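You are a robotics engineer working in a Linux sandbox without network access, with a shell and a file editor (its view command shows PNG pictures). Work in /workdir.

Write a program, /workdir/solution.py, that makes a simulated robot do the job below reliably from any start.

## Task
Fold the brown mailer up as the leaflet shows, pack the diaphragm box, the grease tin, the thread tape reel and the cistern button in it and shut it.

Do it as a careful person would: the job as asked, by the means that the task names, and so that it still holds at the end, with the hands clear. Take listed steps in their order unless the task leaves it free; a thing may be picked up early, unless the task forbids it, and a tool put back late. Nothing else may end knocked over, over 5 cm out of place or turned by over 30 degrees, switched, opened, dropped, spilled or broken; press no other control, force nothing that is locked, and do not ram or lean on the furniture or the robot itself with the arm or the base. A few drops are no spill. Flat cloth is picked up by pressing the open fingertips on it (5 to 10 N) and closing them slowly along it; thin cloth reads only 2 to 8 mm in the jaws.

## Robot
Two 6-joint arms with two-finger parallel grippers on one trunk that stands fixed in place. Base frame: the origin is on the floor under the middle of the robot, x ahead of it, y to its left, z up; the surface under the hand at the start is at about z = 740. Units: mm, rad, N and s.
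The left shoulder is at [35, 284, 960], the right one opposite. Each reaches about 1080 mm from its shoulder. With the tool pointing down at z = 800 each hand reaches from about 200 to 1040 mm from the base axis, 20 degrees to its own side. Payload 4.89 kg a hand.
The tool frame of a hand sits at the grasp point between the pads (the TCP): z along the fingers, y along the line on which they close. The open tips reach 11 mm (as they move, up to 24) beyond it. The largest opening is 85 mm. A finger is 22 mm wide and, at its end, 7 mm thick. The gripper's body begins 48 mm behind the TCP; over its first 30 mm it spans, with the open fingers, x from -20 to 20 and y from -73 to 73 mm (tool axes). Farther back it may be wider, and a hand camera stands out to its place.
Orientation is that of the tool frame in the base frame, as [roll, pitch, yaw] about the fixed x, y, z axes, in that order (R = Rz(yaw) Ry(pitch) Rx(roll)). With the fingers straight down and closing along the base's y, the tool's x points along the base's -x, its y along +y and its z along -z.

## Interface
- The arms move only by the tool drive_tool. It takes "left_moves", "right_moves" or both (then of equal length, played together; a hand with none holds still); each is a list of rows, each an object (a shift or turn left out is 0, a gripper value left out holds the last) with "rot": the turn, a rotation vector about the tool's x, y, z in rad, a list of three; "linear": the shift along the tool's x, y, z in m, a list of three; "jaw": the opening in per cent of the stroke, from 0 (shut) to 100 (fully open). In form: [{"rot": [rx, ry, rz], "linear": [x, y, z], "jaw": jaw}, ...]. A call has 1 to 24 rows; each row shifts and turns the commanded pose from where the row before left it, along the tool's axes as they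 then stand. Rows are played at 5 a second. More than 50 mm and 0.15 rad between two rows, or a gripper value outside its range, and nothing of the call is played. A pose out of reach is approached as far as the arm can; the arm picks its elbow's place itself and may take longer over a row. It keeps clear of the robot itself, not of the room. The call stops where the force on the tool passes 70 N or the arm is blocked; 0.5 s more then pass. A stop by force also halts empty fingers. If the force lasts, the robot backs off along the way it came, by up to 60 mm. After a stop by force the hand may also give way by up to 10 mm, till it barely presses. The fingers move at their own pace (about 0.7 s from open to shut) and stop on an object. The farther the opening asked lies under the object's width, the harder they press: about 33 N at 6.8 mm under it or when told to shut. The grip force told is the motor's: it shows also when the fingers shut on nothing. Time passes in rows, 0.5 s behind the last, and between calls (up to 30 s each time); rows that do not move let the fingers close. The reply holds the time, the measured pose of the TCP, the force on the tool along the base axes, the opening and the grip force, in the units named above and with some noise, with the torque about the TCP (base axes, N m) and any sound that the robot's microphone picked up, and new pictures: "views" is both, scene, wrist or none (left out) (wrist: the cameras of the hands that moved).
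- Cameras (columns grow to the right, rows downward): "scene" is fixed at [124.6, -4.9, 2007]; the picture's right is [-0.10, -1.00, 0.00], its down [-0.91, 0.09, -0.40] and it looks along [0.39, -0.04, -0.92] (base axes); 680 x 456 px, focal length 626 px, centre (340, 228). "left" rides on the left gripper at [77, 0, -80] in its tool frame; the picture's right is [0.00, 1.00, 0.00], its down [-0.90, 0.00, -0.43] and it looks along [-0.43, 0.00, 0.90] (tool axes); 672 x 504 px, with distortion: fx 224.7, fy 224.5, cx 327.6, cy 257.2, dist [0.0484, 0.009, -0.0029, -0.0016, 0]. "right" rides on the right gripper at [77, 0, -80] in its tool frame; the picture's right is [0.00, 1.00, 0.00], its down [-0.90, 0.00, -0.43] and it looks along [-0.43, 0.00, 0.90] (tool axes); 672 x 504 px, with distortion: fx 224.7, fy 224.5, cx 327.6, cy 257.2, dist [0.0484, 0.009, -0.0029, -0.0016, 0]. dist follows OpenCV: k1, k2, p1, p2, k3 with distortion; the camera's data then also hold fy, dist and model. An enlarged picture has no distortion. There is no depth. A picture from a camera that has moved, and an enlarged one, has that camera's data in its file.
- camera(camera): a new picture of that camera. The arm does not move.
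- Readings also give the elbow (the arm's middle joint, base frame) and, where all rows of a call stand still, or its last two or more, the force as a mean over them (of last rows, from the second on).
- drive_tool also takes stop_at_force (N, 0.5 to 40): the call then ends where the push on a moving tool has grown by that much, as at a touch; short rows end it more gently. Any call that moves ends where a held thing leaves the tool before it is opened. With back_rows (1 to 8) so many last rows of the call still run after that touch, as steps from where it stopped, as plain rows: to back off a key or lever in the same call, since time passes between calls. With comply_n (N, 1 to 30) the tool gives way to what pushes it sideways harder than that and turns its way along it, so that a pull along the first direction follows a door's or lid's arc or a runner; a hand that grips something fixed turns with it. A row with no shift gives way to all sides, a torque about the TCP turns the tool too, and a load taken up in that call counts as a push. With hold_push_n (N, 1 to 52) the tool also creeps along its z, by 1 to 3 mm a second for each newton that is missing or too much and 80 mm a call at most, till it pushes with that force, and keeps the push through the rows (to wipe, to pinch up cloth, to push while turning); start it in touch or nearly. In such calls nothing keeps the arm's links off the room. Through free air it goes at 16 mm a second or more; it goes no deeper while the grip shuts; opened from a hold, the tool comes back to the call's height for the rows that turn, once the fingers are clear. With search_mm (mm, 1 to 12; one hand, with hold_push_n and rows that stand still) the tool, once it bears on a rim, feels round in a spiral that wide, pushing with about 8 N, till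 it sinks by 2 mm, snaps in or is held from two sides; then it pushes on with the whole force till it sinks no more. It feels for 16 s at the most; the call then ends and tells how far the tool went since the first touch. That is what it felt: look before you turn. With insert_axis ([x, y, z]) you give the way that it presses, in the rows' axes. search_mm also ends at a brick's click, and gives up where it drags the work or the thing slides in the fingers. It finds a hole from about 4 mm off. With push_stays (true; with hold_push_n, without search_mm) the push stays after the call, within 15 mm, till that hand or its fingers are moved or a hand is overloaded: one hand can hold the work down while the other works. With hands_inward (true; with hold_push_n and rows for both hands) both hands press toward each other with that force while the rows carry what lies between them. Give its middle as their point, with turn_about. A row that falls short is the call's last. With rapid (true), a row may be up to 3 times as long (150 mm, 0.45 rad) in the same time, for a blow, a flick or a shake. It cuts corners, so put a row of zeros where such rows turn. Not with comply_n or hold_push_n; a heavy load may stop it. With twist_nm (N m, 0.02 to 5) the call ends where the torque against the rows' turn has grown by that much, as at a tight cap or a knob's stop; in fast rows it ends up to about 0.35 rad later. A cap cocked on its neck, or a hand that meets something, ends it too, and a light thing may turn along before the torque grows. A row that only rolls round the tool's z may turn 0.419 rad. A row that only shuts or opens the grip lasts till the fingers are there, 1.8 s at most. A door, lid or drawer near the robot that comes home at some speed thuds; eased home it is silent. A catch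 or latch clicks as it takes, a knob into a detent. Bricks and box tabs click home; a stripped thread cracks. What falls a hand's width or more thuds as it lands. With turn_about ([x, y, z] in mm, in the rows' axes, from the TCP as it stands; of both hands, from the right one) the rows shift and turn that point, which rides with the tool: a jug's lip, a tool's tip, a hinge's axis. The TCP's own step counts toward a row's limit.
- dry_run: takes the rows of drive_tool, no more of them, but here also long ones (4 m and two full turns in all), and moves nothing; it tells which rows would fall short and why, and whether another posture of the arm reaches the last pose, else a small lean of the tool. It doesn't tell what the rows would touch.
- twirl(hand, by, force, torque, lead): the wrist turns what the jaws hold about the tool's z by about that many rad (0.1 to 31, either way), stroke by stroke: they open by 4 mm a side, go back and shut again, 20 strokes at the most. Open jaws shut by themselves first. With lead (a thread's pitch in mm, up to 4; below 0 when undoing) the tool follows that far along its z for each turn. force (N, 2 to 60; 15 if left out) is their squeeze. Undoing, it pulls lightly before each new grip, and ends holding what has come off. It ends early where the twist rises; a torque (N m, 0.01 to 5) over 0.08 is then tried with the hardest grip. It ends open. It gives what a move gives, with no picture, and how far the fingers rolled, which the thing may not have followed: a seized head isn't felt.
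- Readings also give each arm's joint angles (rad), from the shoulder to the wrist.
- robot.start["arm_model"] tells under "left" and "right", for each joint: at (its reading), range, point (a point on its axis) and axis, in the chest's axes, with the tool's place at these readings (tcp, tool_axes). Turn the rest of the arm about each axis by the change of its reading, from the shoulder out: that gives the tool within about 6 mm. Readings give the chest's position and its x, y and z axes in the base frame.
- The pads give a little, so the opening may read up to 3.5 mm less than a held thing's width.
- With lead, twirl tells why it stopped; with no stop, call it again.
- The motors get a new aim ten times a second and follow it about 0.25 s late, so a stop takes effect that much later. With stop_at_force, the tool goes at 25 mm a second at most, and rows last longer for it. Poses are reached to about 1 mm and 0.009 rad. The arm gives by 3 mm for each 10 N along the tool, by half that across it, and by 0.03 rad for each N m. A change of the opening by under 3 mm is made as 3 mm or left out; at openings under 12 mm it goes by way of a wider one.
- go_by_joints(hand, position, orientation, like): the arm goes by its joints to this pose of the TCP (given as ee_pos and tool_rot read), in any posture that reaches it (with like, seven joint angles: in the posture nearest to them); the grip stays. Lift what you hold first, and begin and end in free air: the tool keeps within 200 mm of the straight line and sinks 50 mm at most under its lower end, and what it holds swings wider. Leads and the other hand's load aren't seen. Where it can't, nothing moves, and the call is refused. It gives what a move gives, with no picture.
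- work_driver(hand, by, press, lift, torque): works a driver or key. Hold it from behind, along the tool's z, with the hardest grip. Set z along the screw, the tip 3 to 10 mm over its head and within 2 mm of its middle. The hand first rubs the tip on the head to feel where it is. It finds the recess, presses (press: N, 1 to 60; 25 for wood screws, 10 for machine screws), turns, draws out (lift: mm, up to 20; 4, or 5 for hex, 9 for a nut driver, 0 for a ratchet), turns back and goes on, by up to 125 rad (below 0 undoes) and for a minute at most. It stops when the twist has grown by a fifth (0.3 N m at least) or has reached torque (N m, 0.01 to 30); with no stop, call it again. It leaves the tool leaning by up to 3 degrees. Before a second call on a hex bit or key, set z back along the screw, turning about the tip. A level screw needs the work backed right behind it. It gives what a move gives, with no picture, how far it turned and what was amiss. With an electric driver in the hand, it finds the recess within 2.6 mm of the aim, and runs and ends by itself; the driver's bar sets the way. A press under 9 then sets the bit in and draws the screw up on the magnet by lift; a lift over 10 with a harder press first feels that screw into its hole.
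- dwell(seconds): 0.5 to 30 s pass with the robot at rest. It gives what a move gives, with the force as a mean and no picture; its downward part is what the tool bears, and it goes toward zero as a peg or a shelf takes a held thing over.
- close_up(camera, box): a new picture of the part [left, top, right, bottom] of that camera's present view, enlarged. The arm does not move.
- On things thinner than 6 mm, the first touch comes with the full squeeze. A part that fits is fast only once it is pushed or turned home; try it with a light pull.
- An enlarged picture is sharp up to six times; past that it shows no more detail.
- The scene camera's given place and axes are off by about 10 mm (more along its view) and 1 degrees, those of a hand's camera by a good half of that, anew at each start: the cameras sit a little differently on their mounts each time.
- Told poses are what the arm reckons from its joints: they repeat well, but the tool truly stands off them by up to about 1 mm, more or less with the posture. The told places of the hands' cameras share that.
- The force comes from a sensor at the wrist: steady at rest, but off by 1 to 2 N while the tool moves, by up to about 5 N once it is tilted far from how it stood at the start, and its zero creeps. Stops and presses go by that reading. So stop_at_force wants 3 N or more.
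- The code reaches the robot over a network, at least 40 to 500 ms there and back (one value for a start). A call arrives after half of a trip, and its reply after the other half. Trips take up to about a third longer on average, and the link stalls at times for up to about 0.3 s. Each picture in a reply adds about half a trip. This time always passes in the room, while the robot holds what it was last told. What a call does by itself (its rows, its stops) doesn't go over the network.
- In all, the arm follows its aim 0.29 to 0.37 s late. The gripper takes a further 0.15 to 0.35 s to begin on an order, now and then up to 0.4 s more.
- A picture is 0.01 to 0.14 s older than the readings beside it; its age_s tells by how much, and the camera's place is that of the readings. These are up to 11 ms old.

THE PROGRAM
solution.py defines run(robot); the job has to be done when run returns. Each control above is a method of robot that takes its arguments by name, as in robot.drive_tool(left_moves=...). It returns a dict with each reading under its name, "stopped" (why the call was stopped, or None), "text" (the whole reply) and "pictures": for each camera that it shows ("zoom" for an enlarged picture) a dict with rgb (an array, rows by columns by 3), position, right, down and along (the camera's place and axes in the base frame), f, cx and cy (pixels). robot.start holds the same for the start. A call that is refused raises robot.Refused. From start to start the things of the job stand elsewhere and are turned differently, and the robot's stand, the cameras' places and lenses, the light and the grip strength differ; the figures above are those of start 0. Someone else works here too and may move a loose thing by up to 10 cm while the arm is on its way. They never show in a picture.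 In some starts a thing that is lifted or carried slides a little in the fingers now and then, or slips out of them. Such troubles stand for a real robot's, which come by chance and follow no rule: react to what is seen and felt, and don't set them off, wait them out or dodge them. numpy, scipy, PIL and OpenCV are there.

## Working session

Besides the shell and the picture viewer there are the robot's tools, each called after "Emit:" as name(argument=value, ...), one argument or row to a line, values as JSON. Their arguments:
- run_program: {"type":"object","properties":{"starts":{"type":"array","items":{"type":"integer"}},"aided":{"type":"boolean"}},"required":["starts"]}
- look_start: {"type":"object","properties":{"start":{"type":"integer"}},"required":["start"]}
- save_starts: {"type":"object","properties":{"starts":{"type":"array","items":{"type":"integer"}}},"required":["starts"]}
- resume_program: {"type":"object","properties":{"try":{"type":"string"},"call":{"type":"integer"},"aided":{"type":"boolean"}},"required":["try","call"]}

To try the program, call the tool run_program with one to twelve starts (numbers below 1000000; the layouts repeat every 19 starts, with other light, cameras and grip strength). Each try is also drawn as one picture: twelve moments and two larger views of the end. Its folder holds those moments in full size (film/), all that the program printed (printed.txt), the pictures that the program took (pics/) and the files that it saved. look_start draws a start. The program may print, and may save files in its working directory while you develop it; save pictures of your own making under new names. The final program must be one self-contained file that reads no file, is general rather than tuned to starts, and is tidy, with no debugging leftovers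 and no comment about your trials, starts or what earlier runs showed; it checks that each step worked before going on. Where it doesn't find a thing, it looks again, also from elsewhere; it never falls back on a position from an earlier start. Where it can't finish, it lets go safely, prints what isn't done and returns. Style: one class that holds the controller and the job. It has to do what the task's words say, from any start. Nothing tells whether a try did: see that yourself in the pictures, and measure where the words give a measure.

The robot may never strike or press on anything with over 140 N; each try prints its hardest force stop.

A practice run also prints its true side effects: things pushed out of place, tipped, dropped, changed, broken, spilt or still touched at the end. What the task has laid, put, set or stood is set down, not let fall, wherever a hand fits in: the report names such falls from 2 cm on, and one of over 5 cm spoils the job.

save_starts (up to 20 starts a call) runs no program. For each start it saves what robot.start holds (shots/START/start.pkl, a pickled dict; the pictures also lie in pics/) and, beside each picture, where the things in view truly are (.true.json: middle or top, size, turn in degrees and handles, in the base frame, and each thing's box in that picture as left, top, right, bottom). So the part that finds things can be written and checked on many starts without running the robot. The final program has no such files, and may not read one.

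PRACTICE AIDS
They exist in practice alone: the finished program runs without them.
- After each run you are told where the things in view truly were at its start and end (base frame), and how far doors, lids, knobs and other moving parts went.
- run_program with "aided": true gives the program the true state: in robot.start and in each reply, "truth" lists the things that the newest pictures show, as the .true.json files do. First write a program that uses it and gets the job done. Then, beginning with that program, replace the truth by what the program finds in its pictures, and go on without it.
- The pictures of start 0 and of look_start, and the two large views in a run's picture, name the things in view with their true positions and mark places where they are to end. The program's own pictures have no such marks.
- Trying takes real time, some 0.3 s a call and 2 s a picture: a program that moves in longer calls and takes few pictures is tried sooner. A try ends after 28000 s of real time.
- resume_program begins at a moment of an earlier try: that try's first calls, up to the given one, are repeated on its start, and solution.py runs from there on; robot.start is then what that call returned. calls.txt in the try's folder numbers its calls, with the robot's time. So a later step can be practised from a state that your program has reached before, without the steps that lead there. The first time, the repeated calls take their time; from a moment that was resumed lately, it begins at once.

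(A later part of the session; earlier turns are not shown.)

```bash
cd /workdir; ls runs | tail -20; wc -l dev/main.py
```

```text
047_start58
047_start61
047_start62
047_start66
047_start68
047_start69
047_start70
047_start71
047_start72
047_start73
047_start74
047_start75
048_start76
048_start77
048_start85
048_start87
048_start88
048_start90
048_start93
048_start94
1246 dev/main.py
```

```bash
cd /workdir; sed -n 1,420p dev/main.py
```

```text
"""Folds the brown mailer, packs the four things into it and shuts it.

Lengths are in mm and angles in degrees. The table's frame has x to the robot's right, y ahead and z up
from the table top. The mailer's frame sits in the middle of its base with y toward the lid; the mailer
is folded at the table's front edge, where both frames are parallel and a finger can get under the card.
"""
import math
import re
from itertools import product

import cv2
import numpy as np
from scipy.spatial.transform import Rotation as Rot


def vec(*values):
    return np.array(values, float)


def unit(v):
    return v / np.linalg.norm(v)


def sin(angle):
    return math.sin(math.radians(angle))


def cos(angle):
    return math.cos(math.radians(angle))


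def wrap(angle):
    return (angle + 180) % 360 - 180


def turn(axis, angle):
    return Rot.from_rotvec(axis * math.radians(angle)).as_matrix()


def oblong(x0, x1, y0, y1):
    return [(x0, y0), (x1, y0), (x1, y1), (x0, y1)]


X, Y, Z = np.eye(3)
HANDS = ('left', 'right')
SIDES = (-1, 1)
TABLE_ORIGIN, TABLE_AXES = vec(0, 0, 740), turn(Z, -90)
SHOULDERS = {'left': vec(-420, 60, 220), 'right': vec(420, 60, 220)}
WORK_X, OVER_EDGE = -50., 56.5

BOX, TIN, REEL, BUTTON = 'diaphragm box', 'grease tin', 'thread tape reel', 'cistern button'
WIDTH = {BOX: 44, TIN: 45, REEL: 52, BUTTON: 50}
HEIGHT = {BOX: 19, TIN: 19, REEL: 17, BUTTON: 19}
OUTLINE_LEVEL = {BOX: 19, TIN: 18, REEL: 15, BUTTON: 15}
BOX_LENGTH = 56
STACKS = {BOX: (-36, None), TIN: (-36, BOX), REEL: (33, None), BUTTON: (33, REEL)}
PACKING_LEAN = 12

CARD = 3.
MIDDLE = vec(0, 75, 0)
EAR = [(89.8, 59.6), (138, 59.6), (141.8, 63.5), (141.8, 86), (117, 100.5), (89.8, 102.5)]
WING = [(81.9, 106.5), (88, 107.8), (94, 111.2), (100.8, 117.8), (107.5, 127), (114, 138.5), (120.5, 152),
        (120.5, 193), (81.9, 207)]
LINING = [(148.1, 53.5), (193.5, 51), (195.8, 39), (195.8, 20), (193.7, 17)]
FLAP = [(77, 214), (77, 233.5), (75.5, 242), (71.2, 248.5), (64, 253.8), (55.8, 255.4)]


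def blank_panels():
    """The panels of the flat blank: the panel each hangs on, a point of its crease, its axis and its outline."""
    panels = {'base': (None, 0 * X, X, oblong(-93.3, 93.3, -56.5, 56.5)),
              'front': ('base', -56.5 * Y, -X, oblong(-89.8, 89.8, -104.4, -56.5)),
              'back': ('base', 56.5 * Y, X, oblong(-89.8, 89.8, 56.5, 104.4)),
              'lid': ('back', 104.4 * Y, X, oblong(-81.9, 81.9, 104.4, 214)),
              'flap': ('lid', 214 * Y, X, FLAP + [(-x, y) for x, y in FLAP[::-1]])}
    for hand, side in zip(HANDS, SIDES):
        for name, parent, crease, outline in (
                ('front ear', 'front', 89.8, [(x, -y) for x, y in EAR]),
                ('back ear', 'back', 89.8, EAR),
                ('wing', 'lid', 81.9, WING),
                ('wall', 'base', 93.3, oblong(93.3, 141.3, -58, 58)),
                ('top', hand + ' wall', 141.3, oblong(141.3, 148.1, -53.7, 53.7)),
                ('lining', hand + ' top', 148.1, LINING + [(x, -y) for x, y in LINING[::-1]])):
            panels[f'{hand} {name}'] = parent, side * crease * X, -side * Y, [(side * x, y) for x, y in outline]
    return {name: (parent, crease + CARD / 2 * Z, axis, np.c_[outline, np.zeros(len(outline))])
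            for name, (parent, crease, axis, outline) in panels.items()}


def rim_points():
    """Points along all panel edges: their panel, place, direction along the edge and way out of the panel."""
    rows = []
    for index, (_, _, _, outline) in enumerate(PANELS.values()):
        for a, b in zip(outline, np.roll(outline, -1, 0)):
            along, count = unit(b - a), round((np.linalg.norm(b - a) - 3) / 6)
            out = np.cross(along, Z) * np.sign(np.cross(along, Z) @ (a - outline.mean(0)))
            rows += [(index, *((a + b) / 2 + along * 6 * (k - (count - 1) / 2)), *along, *out) for k in range(count)]
    rows = np.array(rows)
    return rows[:, 0].astype(int), rows[:, 1:4], rows[:, 4:7], rows[:, 7:]


PANELS = blank_panels()
RIM = rim_points()


def panel_frames(shape):
    """Origin and axes of each panel for a shape: the mailer's x, y and yaw, and each panel's fold angle."""
    frames = {'base': (vec(shape['x'], shape['y'], 0), turn(Z, shape['yaw']))}
    for name, (parent, crease, axis, _) in list(PANELS.items())[1:]:
        (p, R), fold = frames[parent], turn(axis, shape[name])
        frames[name] = p + R @ (crease - fold @ crease), R @ fold
    return frames


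def placed(shape, panel, points):
    """Where points of the flat blank, each on its panel, are on the table."""
    p, R = map(np.array, zip(*panel_frames(shape).values()))
    return p[panel] + np.einsum('nij,nj->ni', R[panel], points)


def attitude(spin=0., side=0., back=0.):
    """Tool axes: fingers down and camera in front, then spun about z and leant toward +x and +y."""
    return turn(X, -back) @ turn(Y, side) @ turn(Z, spin) @ np.array([[0, -1, 0], [-1, 0, 0], [0, 0, -1.]])


def tip_length(width):
    """How far the fingertips reach beyond the TCP at this opening."""
    return math.sqrt(57.5 ** 2 - (width / 2 - 5.7) ** 2) - 33


def against(point, normal, R):
    """Tip place at which the outermost corner of the shut fingers touches a face at point."""
    return np.asarray(point, float) + normal * (11 * abs(normal @ R[:, 0]) + 7.5 * abs(normal @ R[:, 1]))


def spare_reach(hand, tip, R):
    """How much farther the arm could stretch than this pose on the table needs."""
    wrist = tip - 266 * R[:, 2] - SHOULDERS[hand]
    return 900 - math.sqrt(max(0, wrist @ wrist - 133 ** 2))


def drawn_in(hand, tip, R):
    while spare_reach(hand, tip, R) < 15:
        tip = tip + 10 * unit((SHOULDERS[hand] - tip) * (1, 1, 0))
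    return tip


def sample(image, pixels):
    flat = pixels.reshape(-1, 1, 2).astype(np.float32)
    parts = [cv2.remap(image, part, None, cv2.INTER_LINEAR) for part in np.split(flat, range(30000, len(flat), 30000))]
    return np.concatenate(parts).reshape(pixels.shape[:-1] + image.shape[2:])


def correlate(image, template):
    return cv2.filter2D(np.float32(image), -1, np.float32(template), borderType=cv2.BORDER_CONSTANT)


class MailerPacker:
    def __init__(self, robot):
        self.robot = robot
        self.now = robot.start
        self.aim = {hand: self.measured(hand) for hand in HANDS}
        self.jaw = {hand: min(85., self.now[hand + '_grip_width']) for hand in HANDS}
        self.origin, self.axes = 0 * Z, np.eye(3)
        self.mounts = {hand: np.zeros(6) for hand in HANDS}
        self.carrying = None
        self.pinning = None
        self.clicks = 0
        self.edge = None
        self.shape = None
        self.things = {}

    # ---------------------------------------------------------------- moving

    def measured(self, hand):
        R = Rot.from_euler('xyz', self.now[hand + '_tool_rot']).as_matrix()
        return TABLE_AXES.T @ (self.now[hand + '_ee_pos'] - TABLE_ORIGIN), TABLE_AXES.T @ R

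    def lag(self, hand):
        return np.linalg.norm(self.measured(hand)[0] - self.aim[hand][0])

    def realign(self, hand):
        """Rows are relative, so their small errors add up; this takes a free hand to the pose that it should have."""
        p, R = self.aim[hand]
        try:
            self.now = self.robot.go_by_joints(hand=hand, position=(TABLE_ORIGIN + TABLE_AXES @ p).tolist(),
                                               orientation=Rot.from_matrix(TABLE_AXES @ R).as_euler('xyz').tolist(),
                                               like=list(self.now[hand + '_joint angles']))
        except self.robot.Refused:
            self.aim[hand] = self.measured(hand)

    def use_table_frame(self):
        self.origin, self.axes = 0 * Z, np.eye(3)

    def use_mailer_frame(self):
        self.origin, self.axes = panel_frames(self.shape)['base']

    def tip(self, hand):
        """The middle between the fingertips and the tool's axes, as commanded, in the frame in use."""
        p, R = self.aim[hand]
        return self.axes.T @ (p + R[:, 2] * tip_length(self.jaw[hand]) - self.origin), self.axes.T @ R

    def play(self, steps, **options):
        """One drive call through the given (TCP, axes, opening) of each hand; tells why it stopped."""
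        moves = {}
        for hand, poses in steps.items():
            (p0, R0), rows = self.aim[hand], []
            for p, R, width in poses:
                rows.append({'linear': (R0.T @ (p - p0) / 1000).tolist(),
                             'rot': Rot.from_matrix(R0.T @ R).as_rotvec().tolist()})
                if width != self.jaw[hand]:
                    rows[-1]['jaw'], self.jaw[hand] = width / .85, width
                p0, R0 = p, R
            moves[hand + '_moves'], self.aim[hand] = rows, (p0, R0)
        self.now = self.robot.drive_tool(**moves, **options)
        self.clicks += self.now['text'].count('click')
        stopped = self.now['stopped'] or ('out of reach' if 'out of reach' in self.now['text'] else None)
        if stopped:
            self.aim.update({hand: self.measured(hand) for hand in HANDS
                             if hand in steps or np.linalg.norm(self.now[hand + '_force']) < 12 and self.lag(hand) > 2.5})
        return stopped

    def move(self, left=None, right=None, speed=200., rate=40., **options):
        """Follows paths of (tip, axes or None[, opening]), two of them in step; False if ended by a touch."""
        paths = {hand: path for hand, path in zip(HANDS, (left, right)) if path}
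        at = {hand: self.tip(hand) + (self.jaw[hand],) for hand in paths}
        steps, total = {hand: [] for hand in paths}, 0
        for index in range(max(map(len, paths.values()))):
            goals, count = {}, 1
            for hand, path in paths.items():
                (p0, R0, width0), (p, R, *width) = at[hand], path[min(index, len(path) - 1)]
                goals[hand] = np.asarray(p, float), R0 if R is None else R, width[0] if width else width0
                way, angle = np.linalg.norm(p - p0), Rot.from_matrix(R0.T @ goals[hand][1]).magnitude()
                count = max(count, 5 * way / speed, (way + 25 * angle) / 36, 5 * math.degrees(angle) / rate)
            count = math.ceil(count - 1e-6)
            for hand, (p, R, width) in goals.items():
                p0, R0, width0 = at[hand]
                spin = Rot.from_matrix(R0.T @ R).as_rotvec()
                for k in np.arange(1, count + 1) / count:
                    axes = self.axes @ R0 @ Rot.from_rotvec(spin * k).as_matrix()
                    length = tip_length(width0) * (1 - k) + tip_length(width) * k
                    steps[hand].append((self.origin + self.axes @ (p0 + (p - p0) * k) - axes[:, 2] * length, axes, width))
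            at.update(goals)
            total += count
        done, resting = 0, {hand: [self.aim[hand] + (self.jaw[hand],)] for hand in HANDS if hand not in paths}
        while done < total:
            stopped = self.play({hand: poses[done:done + 24] for hand, poses in steps.items()}, **options)
            if not stopped:
                done += 24
            elif 'left the tool' in stopped and not self.carrying:
                done += int(re.search(r'row (\d+)|$', stopped).group(1) or 1) - 1
                if resting:
                    self.play(resting)
            elif 'stop_at_force' in options and 'left the tool' not in stopped and 'reach' not in stopped:
                return False
            else:
                raise RuntimeError(stopped)
        return True

    def go(self, hand, *path, **options):
        return self.move(**{hand: path}, **options)

    def grip(self, hand, width):
        self.play({hand: [self.aim[hand] + (width,)]})
        return self.now[hand + '_grip_width']

    def wait(self, seconds):
        self.now = self.robot.dwell(seconds=seconds)
        self.clicks += self.now['text'].count('click')

    def press(self, hand, point, force):
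        """Lowers the fingertips, which hover over point, till the arm has given enough to press with this force."""
        R, idle, depth = self.tip(hand)[1], self.now[hand + '_force'][2], force / 4.5
        for _ in range(3):
            self.go(hand, (against(point, Z, R) - depth * Z, R), speed=35)
            felt = self.now[hand + '_force'][2] - idle
            if felt > .88 * force:
                break
            depth = min(force / 1.4, depth + (force - felt) / max(2.4, felt / depth))

    def pin(self, hand, point, force):
        self.pinning = hand
        self.press(hand, point, force)

    def unpin(self, hand):
        x, y, _ = self.tip(hand)[0]
        self.go(hand, ((x, y, 15), None), ((x, y - 12, 100), None))

    def hover(self, poses):
        """Takes both shut hands to (tip, axes) poses over the table, drawn in as far as their reach needs."""
        self.use_table_frame()
        paths = []
        for hand, (tip, R) in zip(HANDS, poses):
            here, held = self.tip(hand)
            here[2] = max(here[2], tip[2] - 40)
            paths.append([(drawn_in(hand, here, held), held), (drawn_in(hand, tip, R), R, 0)])
        self.move(*paths)

    def withdraw(self):
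        """Sets down what is carried and draws the hands back along their fingers, the one that pins the card last."""
        self.use_table_frame()
        for hand in sorted(HANDS, key=lambda hand: hand == self.pinning):
            for _ in range(2):
                try:
                    self.let_go(hand)
                    break
                except RuntimeError as error:
                    print(f'Drawing the {hand} hand back:', error)

    def let_go(self, hand):
        if self.carrying == hand:
            if self.now[hand + '_grip_width'] > 30:
                self.go(hand, (self.tip(hand)[0] * (1, 1, 0) + 3 * Z, None), speed=25, stop_at_force=4)
            self.carrying = None
        width = self.now[hand + '_grip_width']
        if 1.5 < width < 60:
            self.grip(hand, width + 16)
        tip, R = self.tip(hand)
        if tip[2] < 170:
            tip = tip - 70 * R[:, 2]
            self.go(hand, (tip, None), ((tip[0], tip[1], max(tip[2], 170)), None), speed=80)

    def attempt(self, what, action, *arguments):
        """Does an action and tells whether it ran through; if not, the hands are drawn back."""
        try:
            action(*arguments)
        except RuntimeError as error:
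            print(f'{what}:', error)
            self.withdraw()
            return False
        return True

    # ---------------------------------------------------------------- seeing

    def prepare(self, hand, picture, width):
        """A hand camera's picture, white-balanced, with its card colour and the part that the fingers leave free."""
        free = np.zeros(picture['rgb'].shape[:2], np.float32)
        free[3:-3, 3:-3] = 1
        if width < 5:
            finger = [(0, 255), (40, 255), (70, 312), (370, 504), (0, 504)]
        else:
            finger = [(0, 350), (.85 * width, 350), (.8 * width, 262), (150, 262), (170, 315), (370, 400), (370, 504), (0, 504)]
        for side in SIDES:
            cv2.fillPoly(free, [np.int32(np.multiply(finger, (side, 1)) + (picture['cx'], 0))], 0)
        rgb = cv2.GaussianBlur(picture['rgb'].astype(np.float32), (0, 0), .7)
        tints = (rgb + 1) / (rgb[..., 1:2] + 1)
        grey = (free > 0) & (rgb[..., 1] > 40) & (abs(tints[..., 0] / tints[..., 2] - 1) < .25)
        if grey.any():
            rgb /= np.median(tints[grey], 0)
        brown = rgb[..., 0] - rgb[..., 2]
        return dict(picture, hand=hand, rgb=rgb, free=free, brown=brown, card=brown / (rgb[..., 0] + 15),
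                    position=TABLE_AXES.T @ (picture['position'] - TABLE_ORIGIN),
                    axes=np.array([picture[key] for key in ('right', 'down', 'along')]) @ TABLE_AXES)

    def look(self, *hands):
        self.play({hand: [self.aim[hand] + (self.jaw[hand],)] for hand in hands}, views='wrist')
        views = [self.prepare(hand, self.now['pictures'][hand], self.jaw[hand]) for hand in hands]
        for hand in hands:
            if self.lag(hand) > 1.4:
                self.realign(hand)
        return views

    def look_from(self, centre, x, y, z, spin=0, side=0, back=0):
        """Pictures from both hands, which stand at mirrored poses about centre."""
        self.hover([(centre + (s * x, y, z), attitude(s * spin, s * side, back)) for s in SIDES])
        return self.look(*HANDS)

    def project(self, view, points, mounts=None):
        mount = (mounts or self.mounts)[view['hand']]
        local = ((points - view['position']) @ view['axes'].T - mount[:3]) @ Rot.from_rotvec(np.radians(mount[3:])).as_matrix()
        depth = np.maximum(local[..., 2], .2 * np.hypot(local[..., 0], local[..., 1]) + 1)
        x, y = local[..., 0] / depth, local[..., 1] / depth
        k1, k2, p1, p2, k3 = view['dist']
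        r2 = x * x + y * y
        gain = 1 + r2 * (k1 + r2 * (k2 + r2 * k3))
        return np.stack([view['cx'] + view['f'] * (x * gain + 2 * p1 * x * y + p2 * (r2 + 2 * x * x)),
                         view['cy'] + view['fy'] * (y * gain + p1 * (r2 + 2 * y * y) + 2 * p2 * x * y)], -1)

    def lay_out(self, views, image_of, xs, ys, z):
        """An image of each view laid out on a level grid, and where each view sees that grid."""
        grid = np.stack(np.broadcast_arrays(xs[:, None], ys, z), -1)
        pixels = [self.project(view, grid) for view in views]
        return (np.array([sample(image_of(view), p) for view, p in zip(views, pixels)]),
                np.array([sample(view['free'], p) > .99 for view, p in zip(views, pixels)]))

    def silhouette(self, view, shape):
        mask = np.zeros(view['free'].shape, np.uint8)
        for (p, R), (_, _, _, outline) in zip(panel_frames(shape).values(), PANELS.values()):
            corners = self.project(view, p + np.vstack([outline, outline + CARD * Z]) @ R.T)
            cv2.fillConvexPoly(mask, cv2.convexHull(np.int32(16 * np.clip(corners, -2000, 2000))), 1, shift=4)
        return mask

    def scan(self, views, shape, ranges):
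        """Tries the values of each (quantity or quantities, values) in turn and keeps what covers the card best."""
        votes = [np.clip(view['card'] * 20 - 3.5, -1, 1) * view['free'] for view in views]
        for names, values in ranges:
            trials = [{**shape, **dict(zip(np.ravel(names), np.ravel(value).astype(float)))} for value in values]
            scores = [sum(cv2.mean(vote * self.silhouette(view, trial))[0] for view, vote in zip(views, votes))
                      - 1e-6 * sum(abs(trial[name] - shape[name]) for name in np.ravel(names)) for trial in trials]
            shape = trials[int(np.argmax(scores))]
        return shape

    def match_rim(self, view, shape, reach):
        """Looks for the card's border within reach pixels of each point of the expected silhouette."""
        panel, point, along, out = RIM
        low, high, ahead, beyond = (self.project(view, placed(shape, panel, point + step))
                                    for step in (0, CARD * Z, along, out + CARD / 2 * Z))
        normal = (ahead - low)[:, ::-1] * (1, -1)
        normal /= np.linalg.norm(normal, axis=1, keepdims=True) + 1e-9
        normal *= np.where(np.sum(normal * (beyond - (low + high) / 2), 1) < 0, -1, 1)[:, None]
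        upper = np.sum(normal * (high - low), 1, keepdims=True) > 0
        pixel = np.where(upper, high, low)
        steps = np.arange(-reach - 3, reach + 3.1, .5)
        line = pixel[:, None] + steps[:, None] * normal[:, None]
        mask = np.float32(self.silhouette(view, shape))
        keep = (sample(mask, pixel + 3 * normal) + sample(mask, pixel + 6 * normal) == 0) & (sample(view['free'], line).min(1) > .99)
        brown, card = sample(view['brown'], line), sample(view['card'], line)
        drop = (brown[:, 4:-8] - brown[:, 8:-4]) * (card[:, :-12] > .2) * (card[:, 12:] < .14)
        best = drop.argmax(1)
        slope = np.maximum(0, -np.take_along_axis(np.diff(brown), best[:, None] + np.arange(1, 11), 1)) ** 2
        offset = steps[best + 1] + .25 + .5 * (slope @ np.arange(10)) / (slope.sum(1) + 1e-9)
        match = dict(panel=panel, point=point + CARD * Z * upper, normal=normal, found=drop.max(1) > 5,
```

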